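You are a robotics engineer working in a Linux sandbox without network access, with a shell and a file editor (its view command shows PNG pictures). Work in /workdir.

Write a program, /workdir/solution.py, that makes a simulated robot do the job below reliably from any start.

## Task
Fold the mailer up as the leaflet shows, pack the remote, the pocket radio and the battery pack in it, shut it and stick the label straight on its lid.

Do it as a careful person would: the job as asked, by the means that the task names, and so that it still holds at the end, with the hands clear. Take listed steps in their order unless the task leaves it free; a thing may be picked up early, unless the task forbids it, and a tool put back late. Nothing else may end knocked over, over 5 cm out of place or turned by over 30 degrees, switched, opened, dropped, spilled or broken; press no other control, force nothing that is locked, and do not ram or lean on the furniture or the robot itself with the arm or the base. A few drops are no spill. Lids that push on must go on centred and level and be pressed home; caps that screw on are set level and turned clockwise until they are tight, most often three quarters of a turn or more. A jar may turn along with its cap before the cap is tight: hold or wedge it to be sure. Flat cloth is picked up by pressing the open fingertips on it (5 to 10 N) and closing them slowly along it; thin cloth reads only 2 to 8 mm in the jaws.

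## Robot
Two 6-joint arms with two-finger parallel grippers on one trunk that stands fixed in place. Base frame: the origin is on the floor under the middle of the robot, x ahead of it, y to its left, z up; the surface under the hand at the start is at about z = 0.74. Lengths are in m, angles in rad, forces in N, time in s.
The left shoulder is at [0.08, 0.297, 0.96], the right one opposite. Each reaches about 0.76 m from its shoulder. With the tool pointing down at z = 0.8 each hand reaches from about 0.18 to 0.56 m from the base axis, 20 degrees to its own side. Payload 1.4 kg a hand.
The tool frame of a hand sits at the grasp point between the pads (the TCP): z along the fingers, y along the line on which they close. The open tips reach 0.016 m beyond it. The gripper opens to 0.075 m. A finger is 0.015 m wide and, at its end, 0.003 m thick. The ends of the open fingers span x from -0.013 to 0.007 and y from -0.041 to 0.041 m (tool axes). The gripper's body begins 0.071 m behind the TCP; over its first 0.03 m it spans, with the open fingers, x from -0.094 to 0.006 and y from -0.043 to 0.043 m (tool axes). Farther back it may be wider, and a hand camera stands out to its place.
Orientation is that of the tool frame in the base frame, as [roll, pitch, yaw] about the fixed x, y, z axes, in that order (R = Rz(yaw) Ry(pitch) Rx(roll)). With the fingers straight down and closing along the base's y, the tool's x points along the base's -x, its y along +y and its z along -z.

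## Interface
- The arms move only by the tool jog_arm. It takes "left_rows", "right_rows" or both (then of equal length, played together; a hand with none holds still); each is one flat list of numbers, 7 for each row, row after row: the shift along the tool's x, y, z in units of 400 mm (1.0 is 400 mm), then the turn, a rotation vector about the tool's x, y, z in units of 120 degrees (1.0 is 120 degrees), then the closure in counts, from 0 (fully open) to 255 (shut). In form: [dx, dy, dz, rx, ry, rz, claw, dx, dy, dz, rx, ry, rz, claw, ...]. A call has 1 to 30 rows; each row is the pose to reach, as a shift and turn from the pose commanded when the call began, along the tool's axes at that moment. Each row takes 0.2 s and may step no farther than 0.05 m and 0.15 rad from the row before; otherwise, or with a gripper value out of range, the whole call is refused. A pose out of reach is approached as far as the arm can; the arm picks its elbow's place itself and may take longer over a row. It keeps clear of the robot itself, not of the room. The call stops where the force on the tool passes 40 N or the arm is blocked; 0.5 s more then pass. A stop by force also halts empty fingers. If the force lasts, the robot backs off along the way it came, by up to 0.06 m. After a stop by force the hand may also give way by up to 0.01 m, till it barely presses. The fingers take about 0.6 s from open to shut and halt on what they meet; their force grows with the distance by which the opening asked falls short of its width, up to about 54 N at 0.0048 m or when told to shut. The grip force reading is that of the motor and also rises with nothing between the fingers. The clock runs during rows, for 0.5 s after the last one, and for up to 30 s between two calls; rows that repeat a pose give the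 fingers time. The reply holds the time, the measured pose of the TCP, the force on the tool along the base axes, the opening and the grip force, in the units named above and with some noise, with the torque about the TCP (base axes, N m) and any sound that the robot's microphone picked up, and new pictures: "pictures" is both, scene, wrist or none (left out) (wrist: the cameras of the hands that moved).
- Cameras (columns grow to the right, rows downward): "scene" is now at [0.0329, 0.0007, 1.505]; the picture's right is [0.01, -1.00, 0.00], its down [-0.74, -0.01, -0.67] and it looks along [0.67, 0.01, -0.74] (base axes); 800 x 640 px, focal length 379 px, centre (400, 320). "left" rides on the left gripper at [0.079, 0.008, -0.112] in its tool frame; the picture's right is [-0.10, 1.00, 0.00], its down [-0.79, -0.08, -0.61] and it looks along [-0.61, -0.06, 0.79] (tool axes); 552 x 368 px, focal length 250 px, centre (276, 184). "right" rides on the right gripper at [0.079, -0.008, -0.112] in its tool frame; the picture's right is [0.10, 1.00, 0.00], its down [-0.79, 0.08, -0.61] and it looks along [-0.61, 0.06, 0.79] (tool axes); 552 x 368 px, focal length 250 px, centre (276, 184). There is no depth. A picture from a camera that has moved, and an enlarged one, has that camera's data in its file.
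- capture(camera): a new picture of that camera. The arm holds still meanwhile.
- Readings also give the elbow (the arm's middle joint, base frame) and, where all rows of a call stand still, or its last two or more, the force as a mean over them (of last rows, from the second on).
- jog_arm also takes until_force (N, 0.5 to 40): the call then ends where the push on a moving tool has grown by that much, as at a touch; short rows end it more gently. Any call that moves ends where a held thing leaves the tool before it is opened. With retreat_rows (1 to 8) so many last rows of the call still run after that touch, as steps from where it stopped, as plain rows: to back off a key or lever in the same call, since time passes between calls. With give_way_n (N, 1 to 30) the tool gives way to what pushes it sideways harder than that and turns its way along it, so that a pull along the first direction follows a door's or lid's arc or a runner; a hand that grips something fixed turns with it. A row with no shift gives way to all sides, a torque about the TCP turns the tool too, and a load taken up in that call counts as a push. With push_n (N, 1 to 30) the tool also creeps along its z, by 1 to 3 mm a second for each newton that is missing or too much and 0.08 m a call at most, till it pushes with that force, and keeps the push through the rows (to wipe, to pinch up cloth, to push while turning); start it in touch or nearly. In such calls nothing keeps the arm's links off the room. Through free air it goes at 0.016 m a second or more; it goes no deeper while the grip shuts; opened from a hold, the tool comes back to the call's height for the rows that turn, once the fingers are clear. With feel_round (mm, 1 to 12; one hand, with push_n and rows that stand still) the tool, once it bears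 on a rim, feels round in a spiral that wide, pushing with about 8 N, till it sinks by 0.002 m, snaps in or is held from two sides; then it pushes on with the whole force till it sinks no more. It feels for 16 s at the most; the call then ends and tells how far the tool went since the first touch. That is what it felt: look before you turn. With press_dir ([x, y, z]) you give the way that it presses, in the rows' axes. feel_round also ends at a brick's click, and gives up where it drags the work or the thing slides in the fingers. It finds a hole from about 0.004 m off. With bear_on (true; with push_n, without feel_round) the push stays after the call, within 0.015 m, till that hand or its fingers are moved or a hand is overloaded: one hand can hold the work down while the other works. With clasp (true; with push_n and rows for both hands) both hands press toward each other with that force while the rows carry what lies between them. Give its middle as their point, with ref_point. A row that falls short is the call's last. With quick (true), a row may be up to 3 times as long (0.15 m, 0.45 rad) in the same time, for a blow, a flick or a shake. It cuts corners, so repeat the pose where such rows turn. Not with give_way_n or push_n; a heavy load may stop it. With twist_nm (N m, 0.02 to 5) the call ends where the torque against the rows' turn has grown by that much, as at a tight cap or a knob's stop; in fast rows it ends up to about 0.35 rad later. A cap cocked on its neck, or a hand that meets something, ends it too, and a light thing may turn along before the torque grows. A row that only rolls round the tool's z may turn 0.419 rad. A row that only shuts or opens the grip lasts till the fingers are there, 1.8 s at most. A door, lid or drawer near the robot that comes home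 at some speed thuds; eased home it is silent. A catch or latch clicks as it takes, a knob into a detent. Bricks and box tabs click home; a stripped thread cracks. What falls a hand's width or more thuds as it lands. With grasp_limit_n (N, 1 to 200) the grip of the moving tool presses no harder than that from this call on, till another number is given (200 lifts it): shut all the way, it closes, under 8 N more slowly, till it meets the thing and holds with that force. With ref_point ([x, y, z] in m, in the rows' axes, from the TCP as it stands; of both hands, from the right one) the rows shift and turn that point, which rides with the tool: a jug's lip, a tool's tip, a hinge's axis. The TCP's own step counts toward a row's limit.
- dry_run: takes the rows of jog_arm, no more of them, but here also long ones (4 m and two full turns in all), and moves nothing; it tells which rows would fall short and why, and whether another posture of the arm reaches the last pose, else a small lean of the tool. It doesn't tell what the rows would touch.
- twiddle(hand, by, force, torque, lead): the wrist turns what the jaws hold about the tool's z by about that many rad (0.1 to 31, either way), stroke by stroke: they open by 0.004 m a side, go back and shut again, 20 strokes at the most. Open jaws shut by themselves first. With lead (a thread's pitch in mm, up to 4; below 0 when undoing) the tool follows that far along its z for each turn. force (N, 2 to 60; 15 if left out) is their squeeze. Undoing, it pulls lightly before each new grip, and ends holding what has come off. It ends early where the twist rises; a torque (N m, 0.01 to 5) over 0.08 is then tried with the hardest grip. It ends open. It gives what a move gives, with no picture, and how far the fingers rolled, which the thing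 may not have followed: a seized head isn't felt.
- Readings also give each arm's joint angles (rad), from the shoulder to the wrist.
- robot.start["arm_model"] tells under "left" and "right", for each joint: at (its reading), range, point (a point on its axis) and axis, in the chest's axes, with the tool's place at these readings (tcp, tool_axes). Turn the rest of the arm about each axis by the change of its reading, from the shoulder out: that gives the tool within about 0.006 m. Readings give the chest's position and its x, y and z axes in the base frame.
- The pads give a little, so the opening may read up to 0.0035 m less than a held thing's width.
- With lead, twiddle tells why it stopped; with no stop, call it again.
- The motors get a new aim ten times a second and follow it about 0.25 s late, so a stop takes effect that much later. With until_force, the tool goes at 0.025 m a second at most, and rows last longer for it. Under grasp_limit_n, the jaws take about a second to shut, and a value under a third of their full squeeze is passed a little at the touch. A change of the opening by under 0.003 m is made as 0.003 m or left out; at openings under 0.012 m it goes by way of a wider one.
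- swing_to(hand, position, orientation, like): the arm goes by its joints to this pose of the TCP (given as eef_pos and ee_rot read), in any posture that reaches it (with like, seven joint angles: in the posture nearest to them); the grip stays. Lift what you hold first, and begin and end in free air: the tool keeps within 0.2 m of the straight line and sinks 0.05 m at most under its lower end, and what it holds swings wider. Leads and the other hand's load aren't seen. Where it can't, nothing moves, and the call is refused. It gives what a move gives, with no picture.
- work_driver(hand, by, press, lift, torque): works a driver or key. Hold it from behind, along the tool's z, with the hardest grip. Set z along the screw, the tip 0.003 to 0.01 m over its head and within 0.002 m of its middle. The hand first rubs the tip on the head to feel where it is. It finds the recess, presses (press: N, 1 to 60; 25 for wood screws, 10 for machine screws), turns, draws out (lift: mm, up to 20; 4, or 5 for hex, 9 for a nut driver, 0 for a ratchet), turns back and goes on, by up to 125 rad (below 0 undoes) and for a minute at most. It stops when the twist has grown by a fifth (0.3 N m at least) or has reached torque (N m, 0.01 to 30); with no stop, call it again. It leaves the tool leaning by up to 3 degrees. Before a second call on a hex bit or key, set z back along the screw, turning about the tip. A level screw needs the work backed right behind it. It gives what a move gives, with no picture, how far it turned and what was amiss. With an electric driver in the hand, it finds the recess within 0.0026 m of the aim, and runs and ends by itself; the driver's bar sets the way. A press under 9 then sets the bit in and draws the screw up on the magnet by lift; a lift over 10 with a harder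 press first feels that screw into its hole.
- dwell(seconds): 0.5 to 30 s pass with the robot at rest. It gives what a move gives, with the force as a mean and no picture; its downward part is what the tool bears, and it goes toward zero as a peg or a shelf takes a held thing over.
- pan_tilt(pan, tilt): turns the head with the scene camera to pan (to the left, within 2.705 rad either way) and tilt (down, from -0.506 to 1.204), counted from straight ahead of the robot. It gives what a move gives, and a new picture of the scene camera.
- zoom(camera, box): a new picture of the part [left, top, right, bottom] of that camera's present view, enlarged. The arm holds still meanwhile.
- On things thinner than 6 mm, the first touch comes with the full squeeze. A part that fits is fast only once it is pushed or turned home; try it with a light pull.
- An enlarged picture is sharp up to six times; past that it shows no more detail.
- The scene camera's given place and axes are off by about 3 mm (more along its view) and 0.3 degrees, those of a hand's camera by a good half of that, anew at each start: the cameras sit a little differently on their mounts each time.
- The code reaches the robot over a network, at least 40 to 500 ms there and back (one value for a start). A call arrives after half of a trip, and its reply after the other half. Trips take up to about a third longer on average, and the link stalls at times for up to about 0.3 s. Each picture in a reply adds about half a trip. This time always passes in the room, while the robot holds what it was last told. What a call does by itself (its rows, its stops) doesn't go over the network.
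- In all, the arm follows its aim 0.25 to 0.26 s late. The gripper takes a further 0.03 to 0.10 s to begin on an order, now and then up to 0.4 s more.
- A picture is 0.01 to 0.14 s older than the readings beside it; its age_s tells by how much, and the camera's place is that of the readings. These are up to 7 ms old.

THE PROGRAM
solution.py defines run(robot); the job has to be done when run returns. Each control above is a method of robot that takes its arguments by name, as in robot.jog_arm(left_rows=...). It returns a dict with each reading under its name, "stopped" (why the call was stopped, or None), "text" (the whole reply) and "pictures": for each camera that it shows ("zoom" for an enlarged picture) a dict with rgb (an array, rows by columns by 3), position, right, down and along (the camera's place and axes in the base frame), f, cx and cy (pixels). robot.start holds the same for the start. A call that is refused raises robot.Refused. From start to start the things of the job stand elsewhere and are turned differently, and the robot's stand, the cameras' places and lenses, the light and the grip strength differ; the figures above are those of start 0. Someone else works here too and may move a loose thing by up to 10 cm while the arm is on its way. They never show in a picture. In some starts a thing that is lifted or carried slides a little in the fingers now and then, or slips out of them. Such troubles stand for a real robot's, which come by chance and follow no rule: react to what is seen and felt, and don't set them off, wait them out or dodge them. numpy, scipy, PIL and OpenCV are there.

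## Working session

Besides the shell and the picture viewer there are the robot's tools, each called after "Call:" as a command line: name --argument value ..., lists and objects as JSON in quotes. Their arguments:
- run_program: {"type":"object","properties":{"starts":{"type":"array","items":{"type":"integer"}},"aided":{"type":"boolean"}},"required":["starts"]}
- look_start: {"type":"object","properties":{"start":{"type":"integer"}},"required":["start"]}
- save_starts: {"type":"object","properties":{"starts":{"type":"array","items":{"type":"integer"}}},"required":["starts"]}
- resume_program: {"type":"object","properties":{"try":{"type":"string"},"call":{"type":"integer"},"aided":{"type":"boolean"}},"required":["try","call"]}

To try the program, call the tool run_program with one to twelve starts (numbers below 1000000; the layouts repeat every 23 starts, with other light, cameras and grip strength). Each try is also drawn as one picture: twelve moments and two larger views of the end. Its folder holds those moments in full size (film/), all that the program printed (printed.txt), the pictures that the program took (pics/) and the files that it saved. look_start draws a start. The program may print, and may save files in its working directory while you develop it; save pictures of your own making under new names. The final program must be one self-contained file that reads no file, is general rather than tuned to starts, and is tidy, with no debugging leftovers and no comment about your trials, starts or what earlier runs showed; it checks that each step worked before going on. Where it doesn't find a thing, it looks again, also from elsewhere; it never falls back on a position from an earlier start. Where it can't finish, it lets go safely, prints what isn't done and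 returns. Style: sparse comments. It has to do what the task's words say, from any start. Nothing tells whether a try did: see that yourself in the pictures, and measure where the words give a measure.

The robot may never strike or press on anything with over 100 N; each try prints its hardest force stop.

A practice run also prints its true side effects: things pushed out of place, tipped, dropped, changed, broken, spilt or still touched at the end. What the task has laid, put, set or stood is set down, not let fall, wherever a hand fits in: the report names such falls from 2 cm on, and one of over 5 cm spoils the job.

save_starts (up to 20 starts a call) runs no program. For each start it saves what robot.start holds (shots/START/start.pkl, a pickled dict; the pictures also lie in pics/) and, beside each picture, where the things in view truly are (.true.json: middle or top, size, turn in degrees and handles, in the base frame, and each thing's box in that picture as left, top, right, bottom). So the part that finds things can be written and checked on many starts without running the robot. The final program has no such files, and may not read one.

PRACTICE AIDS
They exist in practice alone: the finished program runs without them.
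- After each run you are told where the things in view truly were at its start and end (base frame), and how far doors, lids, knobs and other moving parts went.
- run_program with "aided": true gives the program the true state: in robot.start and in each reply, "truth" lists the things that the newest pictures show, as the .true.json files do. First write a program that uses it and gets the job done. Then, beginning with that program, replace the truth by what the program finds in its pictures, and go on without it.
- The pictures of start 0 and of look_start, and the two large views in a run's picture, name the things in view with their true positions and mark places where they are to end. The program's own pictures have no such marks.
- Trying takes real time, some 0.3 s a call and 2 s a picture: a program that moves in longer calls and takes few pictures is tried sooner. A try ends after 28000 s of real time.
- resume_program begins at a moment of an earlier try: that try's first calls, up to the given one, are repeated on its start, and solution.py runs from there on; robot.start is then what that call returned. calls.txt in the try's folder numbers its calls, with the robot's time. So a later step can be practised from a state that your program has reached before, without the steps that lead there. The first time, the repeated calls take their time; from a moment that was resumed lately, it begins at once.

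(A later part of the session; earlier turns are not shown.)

Call:
run_program --starts '[0,2,5,6,8,11]' --aided true

```text
start 0: the program ran to its end; ended at 623 s after 276 calls; force stops 4, the hardest at 40 N; side effects: parcel front is still touched; picture: runs/051_start0/film.png
truly, at the start (base frame, m): mailer middle [0.492, 0.056, 0.741], turned 19.0 degrees; remote middle [0.486, 0.502, 0.748], turned -87.0 degrees; mailer inside top [0.49, 0.06, 0.743], turned 19.0 degrees; pocket radio middle [0.659, 0.389, 0.749], turned 9.0 degrees; battery pack middle [0.619, 0.3, 0.748], turned -148.0 degrees; label middle [0.426, -0.313, 0.815], turned -71.0 degrees; label feeder middle [0.451, -0.304, 0.777], turned -71.0 degrees; mailer left lid wing middle [0.318, 0.199, 0.741], turned to 0.0 degrees (shut 90.0, open 0.0); mailer tuck flap middle [0.398, 0.322, 0.741], turned to -0.0 degrees (shut 90.0, open 0.0); mailer lid middle [0.428, 0.236, 0.741], turned to 0.0 degrees (shut 90.0, open 0.0); mailer left back ear middle [0.339, 0.103, 0.741], turned to 0.0 degrees (shut 90.0, open 0.0); mailer back wall middle [0.46, 0.147, 0.741], turned to -0.0 degrees (shut 90.0, open 0.0); mailer right lid wing middle [0.537, 0.276, 0.741], turned to 0.0 degrees (shut 90.0, open 0.0); mailer left outer wall middle [0.364, 0.011, 0.741], turned to 0.0 degrees (shut 90.0, open 0.0); mailer left wall top middle [0.33, -0.001, 0.741], turned to 0.0 degrees (shut 90.0, open 0.0); mailer left inner wall middle [0.296, -0.013, 0.741], turned to 0.0 degrees (shut 90.0, open 0.0)
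truly, at the end (base frame, m): mailer middle [0.389, 0.022, 0.741], turned -67.0 degrees; remote middle [0.486, 0.502, 0.748], turned -87.0 degrees; mailer inside top [0.393, 0.024, 0.743], turned -67.0 degrees; pocket radio middle [0.659, 0.389, 0.749], turned 9.0 degrees; battery pack middle [0.384, 0.417, 0.748], turned -135.0 degrees; mailer front wall middle [0.33, -0.003, 0.774], turned to 89.4 degrees (shut 90.0, open 0.0); mailer right front ear middle [0.381, -0.121, 0.773], turned to -0.8 degrees (shut 90.0, open 0.0); mailer right outer wall middle [0.444, -0.102, 0.742], turned to 0.1 degrees (shut 90.0, open 0.0); mailer left front ear middle [0.317, 0.1, 0.773], turned to 89.2 degrees (shut 90.0, open 0.0); mailer back wall middle [0.455, 0.051, 0.773], turned to 75.9 degrees (shut 90.0, open 0.0); mailer right wall top middle [0.458, -0.135, 0.742], turned to -0.2 degrees (shut 90.0, open 0.0); mailer left back ear middle [0.389, 0.134, 0.779], turned to 84.3 degrees (shut 90.0, open 0.0); mailer left outer wall middle [0.335, 0.147, 0.742], turned to 0.1 degrees (shut 90.0, open 0.0); mailer right inner wall middle [0.472, -0.168, 0.742], turned to 0.4 degrees (shut 90.0, open 0.0); mailer lid middle [0.494, 0.068, 0.857], turned to -19.4 degrees (shut 90.0, open 0.0); mailer left wall top middle [0.321, 0.18, 0.742], turned to 0.5 degrees (shut 90.0, open 0.0)
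truly, parts that move: mailer left lid wing turns from 90 (shut) to 0 (open) degrees: 0 at the start, -0.2 to 19.5 on the way, 10.2 at the end; mailer tuck flap turns from 90 (shut) to 0 (open) degrees: -0 at the start, -0 to 0.3 on the way, 0.1 at the end; mailer lid turns from 90 (shut) to 0 (open) degrees: 0 at the start, -28.9 to 7.6 on the way, -19.4 at the end; mailer left back ear turns from 90 (shut) to 0 (open) degrees: 0 at the start, -31.5 to 144.9 on the way, 84.3 at the end; mailer back wall turns from 90 (shut) to 0 (open) degrees: -0 at the start, -1.3 to 148.8 on the way, 75.9 at the end; mailer right lid wing turns from 90 (shut) to 0 (open) degrees: 0 at the start, -1.3 to 0.2 on the way, -1.2 at the end; mailer left outer wall turns from 90 (shut) to 0 (open) degrees: 0 at the start, -0.1 to 0.7 on the way, 0.1 at the end; mailer left wall top turns from 90 (shut) to 0 (open) degrees: 0 at the start, -0.1 to 0.5 on the way, 0.5 at the end
| fearL=1 bearL=-12
225 clamped 0.0023 r [24 -62 8] aim [20 -64 10] F [-0 1 1] (370 30 -74) back=72 bearR=-12
227 LOOK27 try 0 share 0.90  at [370 32 -74] moved [4 1 0] err [0 2 0]  | 
  choose an ear l [-5.0, 0.0, 45.0, 135.0] room -1 slack 0.23 fearL:-1@1/fin6
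229 fearL l [-68 -42 26] aim [-66 -43 30] F [0 -1 1] (371 28 -74) fearL=153
232 LOOK28 try 0 share 0.92  at [372 30 -74] moved [1 -2 0] err [1 2 0] fearL:89/90 | fearL=90
CHECKPOINT 8 call 232 clock 509.6 real 1467
== STEP 8 fold an ear in
  choose an ear l [40.0, -20.0, 45.0, 135.0] room 5 slack 0.30
234 bearL l [-82 83 37] aim [-62 56 37] F [-11 4 1] (375 23 -76) bearL=30 wingL=18 back=94 lid=-19
237 LOOK29 try 0 share 0.93  at [365 30 -71] moved [-6 -0 3] err [0 3 -0] bearL:16/16 | bearL=16 wingL=10
fold an ear in: 46 degrees short
  choose an ear l [10.0, -20.0, 55.0, 0.0] room -4 slack 0.30 wingL:-4@0/fin13 fearL:-4@6/fin12 innerL:-1@5/body12 table:2@4/body12
239 bearL l [-61 42 27] aim [-58 47 34] F [-4 -1 4] (367 27 -73) bearL=145 back=73
242 LOOK30 try 0 share 0.90  at [368 29 -73] moved [2 -1 -1] err [1 2 0] bearL:84/84 | bearL=84
CHECKPOINT 9 call 242 clock 546.5 real 1610
== STEP 9 raise the left side
  choose the side l [-15.0, 12.0] room -54 slack 0.31 stand:-54@0/body12
raise the left side: the left hand has no room at the side
251 LOOK31 try 0 share 0.92  at [371 27 -71] moved [4 -2 2] err [0 3 0] outerL:-2/0 topL:2/0 | 
254 clamped 0.0023 r [24 -63 7] aim [20 -64 10] F [0 -1 0] (374 25 -71) 
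256 LOOK32 try 0 share 0.89  at [374 27 -71] moved [3 1 0] err [0 2 0]  | 
  choose the side l [-15.0, 12.0] room -57 slack 0.29 stand:-57@0/body12
raise the left side: the left hand has no room at the side
261 LOOK33 try 0 share 0.92  at [378 24 -69] moved [4 -3 2] err [0 2 0] outerL:-2/0 topL:2/0 | 
264 clamped 0.0023 r [23 -63 9] aim [20 -64 10] F [-0 2 1] (381 24 -69) 
266 LOOK34 try 0 share 0.89  at [382 26 -69] moved [4 1 -0] err [1 2 0]  | 
  choose the side l [-15.0, 12.0] room -59 slack 0.28 stand:-59@0/body12
raise the left side: the left hand has no room at the side
271 LOOK35 try 0 share 0.91  at [387 24 -67] moved [5 -2 2] err [0 3 0] outerL:-2/0 topL:2/0 | 
274 clamped 0.0023 r [24 -63 9] aim [20 -64 10] F [0 0 0] (390 23 -67) back=76
276 LOOK36 try 0 share 0.89  at [390 25 -67] moved [3 1 0] err [1 3 0]  | 
  choose the side l [-15.0, 12.0] room -63 slack 0.25 stand:-63@0/body12
raise the left side: the left hand has no room at the side
GAVE UP raise the left side ['insist:2254']

start 2: the program ran to its end; ended at 591 s after 253 calls; force stops 3, the hardest at 40 N; side effects: parcel is still touched; parcel front is still touched; picture: runs/051_start2/film.png
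truly, at the start (base frame, m): mailer middle [0.427, -0.012, 0.741], turned -122.0 degrees; remote middle [0.558, 0.328, 0.748], turned -49.0 degrees; mailer inside top [0.43, -0.014, 0.743], turned -122.0 degrees; pocket radio middle [0.673, 0.246, 0.749], turned -87.0 degrees; battery pack middle [0.362, 0.213, 0.748], turned -10.0 degrees; label middle [0.482, -0.397, 0.815], turned -112.0 degrees; mailer right front ear middle [0.278, -0.07, 0.741], turned to -0.0 degrees (shut 90.0, open 0.0); mailer right outer wall middle [0.354, -0.127, 0.741], turned to 0.0 degrees (shut 90.0, open 0.0); mailer right wall top middle [0.335, -0.157, 0.741], turned to 0.0 degrees (shut 90.0, open 0.0); mailer left front ear middle [0.416, 0.147, 0.741], turned to -0.0 degrees (shut 90.0, open 0.0); mailer front wall middle [0.346, 0.039, 0.741], turned to 0.0 degrees (shut 90.0, open 0.0); mailer right inner wall middle [0.316, -0.187, 0.741], turned to 0.0 degrees (shut 90.0, open 0.0); mailer right back ear middle [0.439, -0.172, 0.741], turned to 0.0 degrees (shut 90.0, open 0.0); mailer back wall middle [0.509, -0.064, 0.741], turned to -0.0 degrees (shut 90.0, open 0.0); mailer left outer wall middle [0.5, 0.103, 0.741], turned to 0.0 degrees (shut 90.0, open 0.0); mailer left wall top middle [0.519, 0.133, 0.741], turned to 0.0 degrees (shut 90.0, open 0.0)
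truly, at the end (base frame, m): mailer middle [0.345, -0.028, 0.742], turned -62.0 degrees; remote middle [0.485, 0.321, 0.748], turned -44.0 degrees; mailer inside top [0.349, -0.026, 0.743], turned -62.0 degrees; pocket radio middle [0.448, 0.464, 0.749], turned 84.0 degrees; battery pack middle [0.305, 0.302, 0.748], turned 90.0 degrees; mailer front wall middle [0.288, -0.058, 0.774], turned to 89.0 degrees (shut 90.0, open 0.0); mailer right front ear middle [0.347, -0.172, 0.773], turned to -0.6 degrees (shut 90.0, open 0.0); mailer right outer wall middle [0.408, -0.149, 0.742], turned to 0.1 degrees (shut 90.0, open 0.0); mailer left front ear middle [0.267, 0.044, 0.773], turned to 88.8 degrees (shut 90.0, open 0.0); mailer back wall middle [0.406, 0.004, 0.774], turned to 80.6 degrees (shut 90.0, open 0.0); mailer right wall top middle [0.425, -0.181, 0.742], turned to -0.4 degrees (shut 90.0, open 0.0); mailer left back ear middle [0.334, 0.082, 0.777], turned to 83.5 degrees (shut 90.0, open 0.0); mailer left outer wall middle [0.282, 0.092, 0.742], turned to 0.0 degrees (shut 90.0, open 0.0); mailer lid middle [0.42, 0.011, 0.867], turned to 0.0 degrees (shut 90.0, open 0.0); mailer right inner wall middle [0.441, -0.212, 0.742], turned to 0.4 degrees (shut 90.0, open 0.0); mailer right lid wing middle [0.474, -0.092, 0.868], turned to 0.0 degrees (shut 90.0, open 0.0)
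truly, parts that move: mailer right front ear turns from 90 (shut) to 0 (open) degrees: -0 at the start, -5 to 0.3 on the way, -0.6 at the end; mailer right outer wall turns from 90 (shut) to 0 (open) degrees: 0 at the start, -0.5 to 1 on the way, 0.1 at the end; mailer right wall top turns from 90 (shut) to 0 (open) degrees: 0 at the start, -0.4 to 0 on the way, -0.4 at the end; mailer left front ear turns from 90 (shut) to 0 (open) degrees: -0 at the start, -5 to 152.4 on the way, 88.8 at the end; mailer front wall turns from 90 (shut) to 0 (open) degrees: 0 at the start, 0 to 137.3 on the way, 89 at the end; mailer right inner wall turns from 90 (shut) to 0 (open) degrees: 0 at the start, 0 to 0.6 on the way, 0.4 at the end; mailer right back ear turns from 90 (shut) to 0 (open) degrees: 0 at the start, -42.5 to 0.1 on the way, -18 at the end; mailer back wall turns from 90 (shut) to 0 (open) degrees: -0 at the start, -1.3 to 151.5 on the way, 80.6 at the end
ack=73
203 LOOK28 try 1 share 0.80  at [324 -37 -69] moved [0 0 0] err [-2 -4 -0] back:75/73 | 
CHECKPOINT 7 call 203 clock 454.1 real 1266
== STEP 7 fold an ear in
  choose an ear l [-5.0, -20.0, 35.0, 90.0] room -24 slack 0.21 stand:-24@0/body12 wingL:-19@4/arm7 fearL:-5@0/fin8 lid:-4@6/arm7
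206 fearL l [-63 -40 41] aim [-64 -41 32] F [-3 0 1] (326 -32 -69) fearL=152 wingL=13
209 LOOK29 try 0 share 0.89  at [325 -37 -69] moved [0 -0 -0] err [-2 -5 -0] fearL:87/89 | fearL=89
CHECKPOINT 8 call 209 clock 477.9 real 1362
== STEP 8 fold an ear in
  choose an ear l [10.0, -50.0, 35.0, 90.0] room -3 slack 0.21 bearL:-3@1/fin9 wingL:-2@6/body0 stand:-1@3/body12
211 bearL l [-90 83 47] aim [-59 55 39] F [-18 -1 13] (328 -35 -70) bearL=27 wingL=56 back=94 lid=2
214 LOOK30 try 0 share 0.79  at [320 -38 -68] moved [-4 -1 2] err [-3 -4 0] bearL:22/20 | bearL=20 wingL=30
fold an ear in: 40 degrees short
  choose an ear l [40.0, 0.0, 63.0, 90.0] room -13 slack 0.33 wingL:-13@6/body6 stand:-11@5/body12 bearL:-2@6/fin4 back:-1@6/fin8
216 bearL l [-62 38 34] aim [-59 48 29] F [-5 -0 4] (324 -34 -68) bearL=143 back=71 wingL=49
219 LOOK31 try 0 share 0.85  at [322 -38 -68] moved [2 -0 -1] err [-2 -4 -0] bearL:83/84 | bearL=84 wingL=30 back=80
CHECKPOINT 9 call 219 clock 514.0 real 1509
== STEP 9 raise the left side
  choose the side l [-15.0, 12.0] room -99 slack 0.03 stand:-99@0/body12 wingL:-5@2/fin13
raise the left side: the left hand has no room at the side
228 LOOK32 try 0 share 0.89  at [323 -37 -68] moved [1 1 -0] err [-3 -4 -0] outerL:-2/nan topL:2/1 | front=79
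231 clamped 0.0023 r [20 -63 5] aim [20 -64 10] F [-1 -2 2] (327 -32 -68) front=90 bearR=-18
233 LOOK33 try 0 share 0.87  at [325 -36 -68] moved [2 1 1] err [-2 -4 0]  | 
raise the left side: the left arm cannot reach the side
238 LOOK34 try 0 share 0.89  at [329 -39 -66] moved [4 -3 2] err [-3 -5 0] outerL:-1/nan topL:2/1 | front=79
241 clamped 0.0023 r [19 -62 6] aim [20 -64 10] F [0 3 1] (334 -31 -65) front=90
243 LOOK35 try 0 share 0.86  at [332 -36 -65] moved [3 3 0] err [-2 -5 -0]  | 
raise the left side: the left arm cannot reach the side
248 LOOK36 try 0 share 0.89  at [339 -35 -63] moved [8 0 3] err [-3 -4 0] outerL:-2/nan topL:2/1 | front=79
251 clamped 0.0023 r [18 -62 6] aim [20 -64 10] F [-1 -2 2] (345 -28 -62) front=89
253 LOOK37 try 0 share 0.87  at [343 -33 -62] moved [3 3 0] err [-2 -5 -0]  | 
raise the left side: the left arm cannot reach the side
GAVE UP raise the left side ['insist:2254']

start 5: the program ran to its end; ended at 515 s after 219 calls; force stops 2, the hardest at 40 N; side effects: parcel front is still touched; picture: runs/051_start5/film.png
truly, at the start (base frame, m): mailer middle [0.365, -0.052, 0.741], turned -82.0 degrees; remote middle [0.586, 0.256, 0.748], turned 99.0 degrees; mailer inside top [0.369, -0.051, 0.743], turned -82.0 degrees; pocket radio middle [0.322, 0.414, 0.749], turned 83.0 degrees; battery pack middle [0.488, 0.218, 0.748], turned -44.0 degrees; label middle [0.594, -0.294, 0.815], turned -107.0 degrees; mailer front wall middle [0.27, -0.065, 0.741], turned to 0.0 degrees (shut 90.0, open 0.0); mailer right front ear middle [0.289, -0.192, 0.741], turned to -0.0 degrees (shut 90.0, open 0.0); mailer right outer wall middle [0.384, -0.186, 0.741], turned to 0.0 degrees (shut 90.0, open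 0.0); mailer back wall middle [0.461, -0.038, 0.741], turned to -0.0 degrees (shut 90.0, open 0.0); mailer right wall top middle [0.389, -0.222, 0.741], turned to 0.0 degrees (shut 90.0, open 0.0); mailer left front ear middle [0.253, 0.062, 0.741], turned to -0.0 degrees (shut 90.0, open 0.0); mailer left outer wall middle [0.346, 0.083, 0.741], turned to 0.0 degrees (shut 90.0, open 0.0); mailer right back ear middle [0.477, -0.166, 0.741], turned to 0.0 degrees (shut 90.0, open 0.0); mailer right inner wall middle [0.394, -0.257, 0.741], turned to 0.0 degrees (shut 90.0, open 0.0); mailer left wall top middle [0.341, 0.119, 0.741], turned to 0.0 degrees (shut 90.0, open 0.0)
truly, at the end (base frame, m): mailer middle [0.35, -0.074, 0.741], turned -69.0 degrees; remote middle [0.461, 0.358, 0.748], turned -90.0 degrees; mailer inside top [0.354, -0.073, 0.743], turned -69.0 degrees; pocket radio middle [0.322, 0.414, 0.749], turned 83.0 degrees; battery pack middle [0.3, 0.297, 0.748], turned 0.0 degrees; label middle [0.594, -0.294, 0.815], turned -107.0 degrees; mailer front wall middle [0.291, -0.097, 0.774], turned to 90.3 degrees (shut 90.0, open 0.0); mailer right front ear middle [0.336, -0.217, 0.773], turned to -0.8 degrees (shut 90.0, open 0.0); mailer right outer wall middle [0.399, -0.201, 0.742], turned to 0.1 degrees (shut 90.0, open 0.0); mailer left front ear middle [0.281, 0.008, 0.773], turned to 87.1 degrees (shut 90.0, open 0.0); mailer back wall middle [0.416, -0.049, 0.774], turned to 79.3 degrees (shut 90.0, open 0.0); mailer right wall top middle [0.412, -0.235, 0.742], turned to -0.3 degrees (shut 90.0, open 0.0); mailer left back ear middle [0.354, 0.033, 0.778], turned to 91.5 degrees (shut 90.0, open 0.0); mailer right back ear middle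 [0.469, -0.165, 0.771], turned to -18.1 degrees (shut 90.0, open 0.0); mailer left outer wall middle [0.302, 0.053, 0.742], turned to 0.0 degrees (shut 90.0, open 0.0); mailer lid middle [0.432, -0.043, 0.867], turned to -0.1 degrees (shut 90.0, open 0.0)
truly, parts that move: mailer front wall turns from 90 (shut) to 0 (open) degrees: 0 at the start, 0 to 137.2 on the way, 90.3 at the end; mailer right front ear turns from 90 (shut) to 0 (open) degrees: -0 at the start, -5 to -0 on the way, -0.8 at the end; mailer right outer wall turns from 90 (shut) to 0 (open) degrees: 0 at the start, -0.3 to 0.5 on the way, 0.1 at the end; mailer back wall turns from 90 (shut) to 0 (open) degrees: -0 at the start, -1 to 152 on the way, 79.3 at the end; mailer right wall top turns from 90 (shut) to 0 (open) degrees: 0 at the start, -0.4 to 0.5 on the way, -0.3 at the end; mailer left front ear turns from 90 (shut) to 0 (open) degrees: -0 at the start, -5 to 149.6 on the way, 87.1 at the end; mailer left outer wall turns from 90 (shut) to 0 (open) degrees: 0 at the start, -0.1 to 0.6 on the way, 0 at the end; mailer right back ear turns from 90 (shut) to 0 (open) degrees: 0 at the start, -41.2 to 0 on the way, -18.1 at the end
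 after the stop); the commanded pose is now the measured one']
fold an ear in: a hand met something
170 LOOK22 try 0 share 0.93  at [346 -69 -73] moved [2 -0 1] err [3 0 0] fearL:0/nan | front=79 bearR=-18
173 clamped 0.0022 r [22 -66 8] aim [20 -64 10] F [-0 -3 1] (342 -69 -73) front=90 back=76
175 LOOK23 try 0 share 0.90  at [346 -69 -73] moved [-0 -0 0] err [4 0 0]  | 
  choose an ear l [-5.0, 0.0, 35.0, 135.0] room -12 slack 0.26 stand:-12@0/body7 fearL:-2@1/fin9
177 fearL l [-62 -35 31] aim [-64 -42 31] F [-3 -0 4] (342 -69 -73) fearL=149
180 LOOK24 try 0 share 0.93  at [346 -69 -73] moved [0 -0 0] err [4 -0 0] fearL:86/87 | fearL=87
CHECKPOINT 8 call 180 clock 415.6 real 1149
== STEP 8 fold an ear in
  choose an ear l [25.0, -20.0, 55.0, 0.0] room -4 slack 0.55 table:-4@0/body12 wingL:-4@2/body1 bearL:-2@2/fin4
182 bearL l [-66 54 35] aim [-61 54 38] F [-3 -1 4] (342 -69 -73) bearL=157 back=72 wingL=115
185 LOOK25 try 0 share 0.78  at [346 -69 -73] moved [0 0 -0] err [4 -0 0] bearL:91/92 wingL:16/66 | bearL=92 wingL=66 back=77
CHECKPOINT 9 call 185 clock 434.2 real 1221
== STEP 9 raise the left side
  choose the side l [-15.0, 12.0] room -75 slack 0.24 stand:-75@0/body12
raise the left side: the left hand has no room at the side
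194 LOOK26 try 0 share 0.83  at [348 -70 -72] moved [2 -1 1] err [4 1 0] outerL:-1/nan topL:1/nan | front=79
197 clamped 0.0022 r [22 -66 7] aim [20 -64 10] F [0 -1 0] (345 -71 -72) front=90
199 LOOK27 try 0 share 0.76  at [348 -71 -71] moved [0 -0 0] err [3 0 1]  | 
  choose the side l [-15.0, 12.0] room -80 slack 0.20 stand:-80@0/body12
raise the left side: the left hand has no room at the side
204 LOOK28 try 0 share 0.83  at [350 -72 -71] moved [2 -1 1] err [4 0 0] outerL:-1/nan topL:1/nan | front=79
207 clamped 0.0022 r [22 -65 8] aim [20 -64 10] F [-0 -1 1] (347 -72 -71) front=90
209 LOOK29 try 0 share 0.75  at [351 -72 -70] moved [1 -0 0] err [4 0 1]  | 
  choose the side l [-15.0, 12.0] room -83 slack 0.18 stand:-83@0/body12
raise the left side: the left hand has no room at the side
214 LOOK30 try 0 share 0.82  at [353 -74 -69] moved [2 -2 1] err [3 0 0] outerL:-1/nan topL:1/nan | front=79
217 clamped 0.0022 r [22 -65 9] aim [20 -64 10] F [-1 -3 2] (350 -74 -69) front=90
219 LOOK31 try 0 share 0.74  at [354 -74 -69] moved [1 0 0] err [4 0 0]  | 
  choose the side l [-15.0, 12.0] room -88 slack 0.14 stand:-88@0/body12
raise the left side: the left hand has no room at the side
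GAVE UP raise the left side ['insist:2254']

start 6: the program ran to its end; ended at 996 s after 445 calls; force stops 0; side effects: none; picture: runs/051_start6/film.png
truly, at the start (base frame, m): mailer middle [0.459, -0.134, 0.741], turned -34.0 degrees; remote middle [0.408, 0.365, 0.748], turned -96.0 degrees; mailer inside top [0.462, -0.131, 0.743], turned -34.0 degrees; pocket radio middle [0.323, 0.372, 0.749], turned 76.0 degrees; battery pack middle [0.583, 0.234, 0.748], turned 78.0 degrees; label middle [0.461, -0.424, 0.815], turned -114.0 degrees; mailer left back ear middle [0.405, 0.017, 0.741], turned to 0.0 degrees (shut 90.0, open 0.0); mailer left inner wall middle [0.287, -0.019, 0.741], turned to 0.0 degrees (shut 90.0, open 0.0); mailer left lid wing middle [0.47, 0.091, 0.741], turned to 0.0 degrees (shut 90.0, open 0.0); mailer left wall top middle [0.317, -0.038, 0.741], turned to 0.0 degrees (shut 90.0, open 0.0); mailer left outer wall middle [0.346, -0.058, 0.741], turned to 0.0 degrees (shut 90.0, open 0.0); label feeder middle [0.485, -0.435, 0.777], turned -114.0 degrees; mailer back wall middle [0.513, -0.054, 0.741], turned to -0.0 degrees (shut 90.0, open 0.0); mailer left front ear middle [0.299, -0.141, 0.741], turned to -0.0 degrees (shut 90.0, open 0.0); mailer lid middle [0.566, 0.025, 0.741], turned to -0.0 degrees (shut 90.0, open 0.0); mailer front wall middle [0.406, -0.214, 0.741], turned to 0.0 degrees (shut 90.0, open 0.0)
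truly, at the end (base frame, m): mailer middle [0.412, 0.049, 0.741], turned -89.0 degrees; remote middle [0.453, 0.048, 0.751], turned 92.0 degrees; mailer inside top [0.416, 0.049, 0.743], turned -89.0 degrees; pocket radio middle [0.396, 0.016, 0.752], turned -90.0 degrees; battery pack middle [0.393, 0.101, 0.751], turned -1.0 degrees; label middle [0.461, -0.424, 0.815], turned -114.0 degrees; label feeder middle [0.485, -0.435, 0.777], turned -114.0 degrees; mailer left wall top middle [0.411, 0.15, 0.807], turned to 81.1 degrees (shut 90.0, open 0.0); mailer left front ear middle [0.375, 0.149, 0.773], turned to 89.6 degrees (shut 90.0, open 0.0); mailer left lid wing middle [0.453, 0.142, 0.871], turned to 90.1 degrees (shut 90.0, open 0.0); mailer left outer wall middle [0.411, 0.153, 0.774], turned to 89.6 degrees (shut 90.0, open 0.0); mailer left inner wall middle [0.411, 0.146, 0.776], turned to 98.2 degrees (shut 90.0, open 0.0)
truly, parts that move: mailer left back ear turns from 90 (shut) to 0 (open) degrees: 0 at the start, -16.1 to 149.5 on the way, 89.6 at the end; mailer left inner wall turns from 90 (shut) to 0 (open) degrees: 0 at the start, 0 to 109.7 on the way, 98.2 at the end; mailer left lid wing turns from 90 (shut) to 0 (open) degrees: 0 at the start, -1.8 to 155.1 on the way, 90.1 at the end; mailer left wall top turns from 90 (shut) to 0 (open) degrees: 0 at the start, -0.3 to 99.2 on the way, 81.1 at the end; mailer left outer wall turns from 90 (shut) to 0 (open) degrees: 0 at the start, -0.1 to 90.4 on the way, 89.6 at the end; mailer back wall turns from 90 (shut) to 0 (open) degrees: -0 at the start, -0.9 to 143.3 on the way, 90.4 at the end; mailer left front ear turns from 90 (shut) to 0 (open) degrees: -0 at the start, -3 to 154.9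 on the way, 89.6 at the end; mailer lid turns from 90 (shut) to 0 (open) degrees: -0 at the start, -42.5 to 20.8 on the way, -2.6 at the end
f base, trunk or arm so far: 36 N']
  ! 424 jog_arm ['hardest press of base, trunk or arm so far: 36 N']
  choose a wing r [55.0, 180.0] room 7 slack 0.03
  ! 425 jog_arm ['hardest press of base, trunk or arm so far: 36 N']
  ! 426 jog_arm ['hardest press of base, trunk or arm so far: 36 N']
  ! 427 jog_arm ['hardest press of base, trunk or arm so far: 36 N']
427 pinch 90 0.047 r [98 46 137] aim [92 46 140] F [2 2 -1] (442 40 -97 t1) wingR=90 lid=2
  ! 428 jog_arm ['hardest press of base, trunk or arm so far: 36 N']
428 pinch 130 0.0391 r [74 52 138] aim [66 51 140] F [2 -1 -1] (443 42 -96) wingR=120 flap=54
  ! 429 jog_arm ['hardest press of base, trunk or arm so far: 36 N']
429 pinch 160 0.0197 r [63 64 138] aim [54 59 140] F [3 -7 1] (444 44 -95) wingR=150
  ! 430 dwell ['hardest press of base, trunk or arm so far: 36 N']
  ! 431 jog_arm ['hardest press of base, trunk or arm so far: 36 N']
  ! 432 jog_arm ['hardest press of base, trunk or arm so far: 36 N']
433 LOOK63 try 0 share 0.88  at [441 45 -95] moved [13 4 -1] err [-3 1 0] wingR:88/88 | wingR=88
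CHECKPOINT 26 call 433 clock 975.2 real 3232
== STEP 26 turn the box for the label
  choose the label r [0.0, -1.0, 40.0, 40.0] room 20 slack 0.42
  ! 434 jog_arm ['hardest press of base, trunk or arm so far: 36 N']
  ! 435 jog_arm ['hardest press of base, trunk or arm so far: 36 N']
  ! 436 jog_arm ['hardest press of base, trunk or arm so far: 36 N']
436 carried l [-22 -80 17] aim [-51 -107 -13] F [-1 -0 16] (413 50 -90) 
437 LOOK64 try 0 share 0.92  at [410 51 -90] moved [-14 1 0] err [-3 1 0]  | 
CHECKPOINT 27 call 437 clock 983.4 real 3264
== STEP 27 shut the lid
  ! 438 jog_arm ['hardest press of base, trunk or arm so far: 36 N']
  ! 439 jog_arm ['hardest press of base, trunk or arm so far: 36 N']
  ! 440 jog_arm ['hardest press of base, trunk or arm so far: 36 N']
  ! 441 jog_arm ['hardest press of base, trunk or arm so far: 36 N']
442 LOOK65 try 0 share 0.94  at [410 50 -89] moved [-0 -1 0] err [-2 1 -0]  | 
shut the lid: the right arm cannot reach the lid
443 LOOK66 try 0 share 0.94  at [410 50 -89] moved [0 -0 0] err [-2 1 -0] lid:-1/nan | 
shut the lid: the right arm cannot reach the lid
444 LOOK67 try 0 share 0.94  at [410 50 -89] moved [-0 -0 0] err [-2 1 -0] lid:-1/nan | 
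shut the lid: the right arm cannot reach the lid
445 LOOK68 try 0 share 0.94  at [410 50 -89] moved [0 -0 -0] err [-2 1 -0] lid:-1/nan | 
shut the lid: the right arm cannot reach the lid
GAVE UP shut the lid ['insist:2254']

start 8: the program ran to its end; ended at 366 s after 189 calls; force stops 3, the hardest at 44 N; side effects: none; picture: runs/051_start8/film.png
truly, at the start (base frame, m): mailer middle [0.468, 0.08, 0.741], turned -149.0 degrees; remote middle [0.489, 0.441, 0.748], turned 2.0 degrees; mailer inside top [0.47, 0.077, 0.743], turned -149.0 degrees; pocket radio middle [0.337, 0.304, 0.749], turned 157.0 degrees; battery pack middle [0.465, 0.342, 0.748], turned -20.0 degrees; label middle [0.461, -0.322, 0.815], turned -127.0 degrees; label feeder middle [0.482, -0.337, 0.777], turned -127.0 degrees; mailer front wall middle [0.417, 0.162, 0.741], turned to 0.0 degrees (shut 90.0, open 0.0); mailer right front ear middle [0.308, 0.094, 0.741], turned to -0.0 degrees (shut 90.0, open 0.0); mailer left front ear middle [0.528, 0.229, 0.741], turned to -0.0 degrees (shut 90.0, open 0.0); mailer right lid wing middle [0.469, -0.145, 0.741], turned to 0.0 degrees (shut 90.0, open 0.0); mailer right outer wall middle [0.352, 0.009, 0.741], turned to 0.0 degrees (shut 90.0, open 0.0); mailer left outer wall middle [0.584, 0.151, 0.741], turned to 0.0 degrees (shut 90.0, open 0.0); mailer right wall top middle [0.321, -0.009, 0.741], turned to 0.0 degrees (shut 90.0, open 0.0); mailer left wall top middle [0.614, 0.17, 0.741], turned to 0.0 degrees (shut 90.0, open 0.0); mailer right back ear middle [0.408, -0.068, 0.741], turned to 0.0 degrees (shut 90.0, open 0.0)
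truly, at the end (base frame, m): mailer middle [0.387, 0.011, 0.741], turned -80.0 degrees; remote middle [0.489, 0.441, 0.748], turned 2.0 degrees; mailer inside top [0.391, 0.012, 0.743], turned -80.0 degrees; pocket radio middle [0.334, 0.372, 0.749], turned -180.0 degrees; battery pack middle [0.465, 0.342, 0.748], turned -20.0 degrees; label middle [0.461, -0.322, 0.815], turned -127.0 degrees; mailer right inner wall middle [0.424, -0.193, 0.742], turned to 0.7 degrees (shut 90.0, open 0.0); mailer right wall top middle [0.417, -0.158, 0.742], turned to -0.7 degrees (shut 90.0, open 0.0); mailer right outer wall middle [0.411, -0.123, 0.742], turned to 0.1 degrees (shut 90.0, open 0.0); mailer left lid wing middle [0.476, 0.145, 0.861], turned to 14.5 degrees (shut 90.0, open 0.0); mailer right front ear middle [0.34, -0.128, 0.772], turned to -1.0 degrees (shut 90.0, open 0.0); mailer left back ear middle [0.44, 0.152, 0.77], turned to -0.9 degrees (shut 90.0, open 0.0); mailer right back ear middle [0.486, -0.101, 0.769], turned to -1.2 degrees (shut 90.0, open 0.0); label feeder middle [0.482, -0.337, 0.777], turned -127.0 degrees; mailer lid middle [0.502, 0.032, 0.857], turned to 1.0 degrees (shut 90.0, open 0.0); mailer left wall top middle [0.356, 0.18, 0.742], turned to 0.1 degrees (shut 90.0, open 0.0)
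truly, parts that move: mailer front wall turns from 90 (shut) to 0 (open) degrees: 0 at the start, 0 to 136.5 on the way, 78.3 at the end; mailer right front ear turns from 90 (shut) to 0 (open) degrees: -0 at the start, -3.8 to 0.3 on the way, -1 at the end; mailer left front ear turns from 90 (shut) to 0 (open) degrees: -0 at the start, -3.8 to 0.2 on the way, -1.1 at the end; mailer right lid wing turns from 90 (shut) to 0 (open) degrees: 0 at the start, 0 to 0 on the way, 0 at the end; mailer right outer wall turns from 90 (shut) to 0 (open) degrees: 0 at the start, -0.1 to 0.6 on the way, 0.1 at the end; mailer left outer wall turns from 90 (shut) to 0 (open) degrees: 0 at the start, 0 to 0.2 on the way, 0 at the end; mailer right wall top turns from 90 (shut) to 0 (open) degrees: 0 at the start, -0.8 to 0 on the way, -0.7 at the end; mailer left wall top turns from 90 (shut) to 0 (open) degrees: 0 at the start, 0 to 0.8 on the way, 0.1 at the end
10.0, 150.0, 45.0, 0.0] room 6 slack 0.71
  ! 151 jog_arm ['stopped in row 3 (right hand): the force on the tool passed its limit at 44 N (the readings are from after the stop); the commanded pose is now the measured one']
raise the back wall: a hand met something
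160 LOOK19 try 0 share 0.88  at [436 8 -93] moved [0 -0 0] err [8 5 0] back:43/nan | 
  choose the lid l [16.0, -40.0, -90.0] room -17 slack 0.29 wingL:-17@5/body12 flap:-12@3/body6 lid:-11@3/fin15
  choose a place to hold the mailer r [195.0, -10.0, 150.0, 45.0, 0.0] room 7 slack 0.71
  ! 163 jog_arm ['stopped in row 3 (right hand): the force on the tool passed its limit at 40 N (the readings are from after the stop); the commanded pose is now the measured one']
raise the back wall: a hand met something
172 LOOK20 try 0 share 0.87  at [437 8 -93] moved [0 -0 0] err [9 5 0] back:43/nan | 
  choose the lid l [16.0, -40.0, -90.0] room -16 slack 0.30 wingL:-16@5/body12 flap:-11@3/body6 lid:-10@3/fin15
  choose a place to hold the mailer r [195.0, -10.0, 150.0, 45.0, 0.0] room 7 slack 0.71
175 hold r [197 -18 3] aim [222 -66 -42] F [3 -5 25] (429 3 -92) 
176 138 131.5967285929939 l [-51 53 20] aim [-59 16 -1] F [-1 2 5] (429 3 -92) back=134
177 pressed 12.0 -173.5143062594574 l [-54 24 1] aim [-63 -14 -23] F [-2 3 8] (392 11 -81) back=116
178 pressed 15.0 -172.6039689295096 l [-54 23 0] aim [-69 -25 -33] F [-2 4 10] (392 11 -81) 
179 pressed 18.0 -171.96232082030804 l [-55 23 -0] aim [-75 -36 -43] F [-1 6 14] (392 11 -81) 
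180 pressed 21.0 -170.42219488630647 l [-56 20 -2] aim [-81 -47 -51] F [-0 9 15] (392 11 -81) 
181 pressed 24.0 -170.13936683076847 l [-56 20 -2] aim [-87 -58 -60] F [-2 6 18] (392 11 -81) 
182 pressed 27.0 -169.18598077072357 l [-57 19 -3] aim [-94 -70 -67] F [-2 8 22] (392 11 -81) 
183 pressed 30.0 -168.90241060909293 l [-57 19 -3] aim [-101 -82 -74] F [-2 9 24] (392 11 -81) 
186 LOOK21 try 0 share 0.84  at [395 16 -80] moved [-42 8 13] err [8 5 0] back:66/65 bearL:-5/-1 wingL:3/14 bearR:-4/-1 | back=65
raise the back wall: 14 degrees short
  choose the lid l [-8.0, -40.0, -120.0] room -9 slack 0.24 wingL:-9@2/fin15 lid:-1@2/fin6
  choose a place to hold the mailer r [195.0, -10.0, 150.0, 45.0, 0.0] room 5 slack 0.86
  ! 189 jog_arm ['stopped in row 3 (right hand): the force on the tool passed its limit at 40 N (the readings are from after the stop); the commanded pose is now the measured one']
raise the back wall: a hand met something
GAVE UP raise the back wall ['insist:2254']

start 11: the program ran to its end; ended at 875 s after 399 calls; force stops 0; side effects: none; picture: runs/051_start11/film.png
truly, at the start (base frame, m): mailer middle [0.421, 0.061, 0.741], turned -60.0 degrees; remote middle [0.629, 0.506, 0.748], turned -86.0 degrees; mailer inside top [0.424, 0.063, 0.743], turned -60.0 degrees; pocket radio middle [0.362, 0.342, 0.749], turned 143.0 degrees; battery pack middle [0.486, 0.521, 0.748], turned 176.0 degrees; label middle [0.539, -0.327, 0.815], turned -72.0 degrees; mailer front wall middle [0.337, 0.013, 0.741], turned to 0.0 degrees (shut 90.0, open 0.0); mailer left front ear middle [0.274, 0.125, 0.741], turned to -0.0 degrees (shut 90.0, open 0.0); mailer right front ear middle [0.403, -0.098, 0.741], turned to -0.0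 degrees (shut 90.0, open 0.0); mailer left outer wall middle [0.353, 0.179, 0.741], turned to 0.0 degrees (shut 90.0, open 0.0); mailer left wall top middle [0.335, 0.21, 0.741], turned to 0.0 degrees (shut 90.0, open 0.0); mailer right outer wall middle [0.489, -0.057, 0.741], turned to 0.0 degrees (shut 90.0, open 0.0); mailer left inner wall middle [0.317, 0.24, 0.741], turned to 0.0 degrees (shut 90.0, open 0.0); mailer right wall top middle [0.507, -0.088, 0.741], turned to 0.0 degrees (shut 90.0, open 0.0); mailer back wall middle [0.505, 0.109, 0.741], turned to -0.0 degrees (shut 90.0, open 0.0); mailer left back ear middle [0.439, 0.22, 0.741], turned to 0.0 degrees (shut 90.0, open 0.0)
truly, at the end (base frame, m): mailer middle [0.433, 0.043, 0.741], turned -89.0 degrees; remote middle [0.472, 0.048, 0.751], turned 91.0 degrees; mailer inside top [0.437, 0.043, 0.743], turned -89.0 degrees; pocket radio middle [0.413, 0.01, 0.752], turned 90.0 degrees; battery pack middle [0.412, 0.1, 0.751], turned 94.0 degrees; label middle [0.539, -0.327, 0.815], turned -72.0 degrees; label feeder middle [0.564, -0.319, 0.777], turned -72.0 degrees; mailer left front ear middle [0.395, 0.142, 0.773], turned to 89.6 degrees (shut 90.0, open 0.0); mailer left wall top middle [0.431, 0.143, 0.807], turned to 80.9 degrees (shut 90.0, open 0.0); mailer left lid wing middle [0.474, 0.135, 0.871], turned to 90.0 degrees (shut 90.0, open 0.0)
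truly, parts that move: mailer front wall turns from 90 (shut) to 0 (open) degrees: 0 at the start, 0 to 136.1 on the way, 89.5 at the end; mailer left front ear turns from 90 (shut) to 0 (open) degrees: -0 at the start, -3.1 to 150.1 on the way, 89.6 at the end; mailer right front ear turns from 90 (shut) to 0 (open) degrees: -0 at the start, -3.1 to 150.7 on the way, 89.6 at the end; mailer left outer wall turns from 90 (shut) to 0 (open) degrees: 0 at the start, 0 to 90.4 on the way, 89.6 at the end; mailer left wall top turns from 90 (shut) to 0 (open) degrees: 0 at the start, 0 to 99.3 on the way, 80.9 at the end; mailer right outer wall turns from 90 (shut) to 0 (open) degrees: 0 at the start, -0.1 to 90.4 on the way, 89.6 at the end; mailer left inner wall turns from 90 (shut) to 0 (open) degrees: 0 at the start, -0.1 to 110.4 on the way, 98.4 at the end; mailer right wall top turns from 90 (shut) to 0 (open) degrees: 0 at the start, -0.3 to 99.3 on the way, 82.3 at the end
d [1 1 -0] err [-2 2 0] wingL:91/90 | wingL=90
CHECKPOINT 24 call 354 clock 767.1 real 2457
== STEP 24 fold the tuck flap
360 LOOK54 try 0 share 0.94  at [431 42 -89] moved [-0 0 -0] err [-3 2 0]  | 
363 clamped 0.0022 l [-19 -67 27] aim [-20 -64 29] F [0 -0 1] (433 40 -88) 
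365 LOOK55 try 0 share 0.94  at [431 43 -88] moved [-1 0 0] err [-2 3 -0]  | 
  choose a fold of the lid r [-150.0, 1.0] room 20 slack 0.41
368 flap held 0.002 r [31 66 216] aim [30 67 219] F [1 -4 0] (433 40 -88) 
  ! 369 jog_arm ['the left forearm leant on something, up to 9 N']
369 flap 92.0 r [37 43 191] aim [30 36 190] F [5 -2 4] (437 37 -90) flap=92 lid=1
  ! 371 jog_arm ['the left forearm leant on something, up to 29 N']
  ! 372 jog_arm ['the left forearm leant on something, up to 27 N']
  ! 373 jog_arm ['the left forearm leant on something, up to 6 N']
CHECKPOINT 25 call 373 clock 814.1 real 2633
== STEP 25 fold the right wing
  choose a fold of the lid r [-160.0, 1.0] room 4 slack 0.32
  ! 376 jog_arm ['the left forearm leant on something, up to 6 N']
376 wingR held 0.002 r [123 69 138] aim [120 65 140] F [0 1 -0] (442 37 -89) 
  ! 377 jog_arm ['the left forearm leant on something, up to 10 N']
377 wingR 116.0 r [80 51 165] aim [80 40 141] F [23 -7 9] (437 39 -93 t7) wingR=93 lid=-6 flap=81
  choose a wing r [55.0, 180.0] room 7 slack 0.13
384 pinch 90 0.047 r [97 48 138] aim [92 46 140] F [2 3 -1] (435 43 -91) wingR=88 lid=0
385 pinch 130 0.0393 r [70 49 137] aim [66 51 140] F [2 -4 0] (435 43 -91) wingR=124 lid=-4 flap=52
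386 pinch 160 0.0213 r [62 59 138] aim [54 59 140] F [3 -3 1] (435 44 -90) wingR=150
390 LOOK56 try 0 share 0.92  at [433 47 -90] moved [3 4 -2] err [-2 3 -0] wingR:89/88 | wingR=88
CHECKPOINT 26 call 390 clock 858.9 real 2839
== STEP 26 turn the box for the label
  choose the label r [-15.0, -1.0, 40.0, 40.0] room 15 slack 0.31
CHECKPOINT 27 call 390 clock 858.9 real 2839
== STEP 27 shut the lid
396 LOOK57 try 0 share 0.94  at [430 45 -89] moved [-3 -1 1] err [-3 2 0]  | 
shut the lid: the right arm cannot reach the lid
397 LOOK58 try 0 share 0.93  at [430 45 -89] moved [0 0 0] err [-3 2 0] lid:-2/nan | 
shut the lid: the right arm cannot reach the lid
398 LOOK59 try 0 share 0.94  at [430 45 -89] moved [0 0 -0] err [-3 2 0] lid:-2/nan | 
shut the lid: the right arm cannot reach the lid
399 LOOK60 try 0 share 0.94  at [431 45 -89] moved [0 -0 0] err [-2 2 0] lid:-3/nan | 
shut the lid: the right arm cannot reach the lid
GAVE UP shut the lid ['insist:2254']
```

```bash
cd /workdir; ls; wc -l src/*.py; ls runs/051_start0 | head -50; wc runs/051_start*/printed.txt
```

```text
build.py
pics
runs
shots
solution.py
src
start0
tmp
   108 src/a_core.py
   104 src/b_model.py
   346 src/c_robot.py
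   263 src/d_see.py
   154 src/d_track.py
   197 src/e_survey.py
   103 src/f_plan.py
    89 src/f_slide.py
   404 src/g_fold.py
    99 src/h_shut.py
   168 src/i_pack.py
   102 src/j_label.py
   132 src/k_run.py
   117 src/x_dev.py
  2386 total
calls.txt
ck_1.pkl
ck_2.pkl
ck_3.pkl
ck_4.pkl
ck_5.pkl
ck_6.pkl
ck_7.pkl
ck_8.pkl
ck_9.pkl
film
film.png
log.pkl
pics
printed.txt
sheet0.jpg
sheet1.jpg
sheet2.jpg
solution.py
v103.pkl
v103.png
v116.pkl
v116.png
v129.pkl
v129.png
v142.pkl
v142.png
v154.pkl
v154.png
v164.pkl
v164.png
v173.pkl
v173.png
v18.pkl
v18.png
v187.pkl
v187.png
v201.pkl
v201.png
v208.pkl
v208.png
v212.pkl
v212.png
v222.pkl
v222.png
v227.pkl
v227.png
v232.pkl
v232.png
v237.pkl
   183   3135  15361 runs/051_start0/printed.txt
   296   4916  23217 runs/051_start11/printed.txt
   158   2638  13145 runs/051_start2/printed.txt
   140   2313  11517 runs/051_start5/printed.txt
   344   5729  27113 runs/051_start6/printed.txt
   125   2179  10557 runs/051_start8/printed.txt
  1246  20910 100910 total
```

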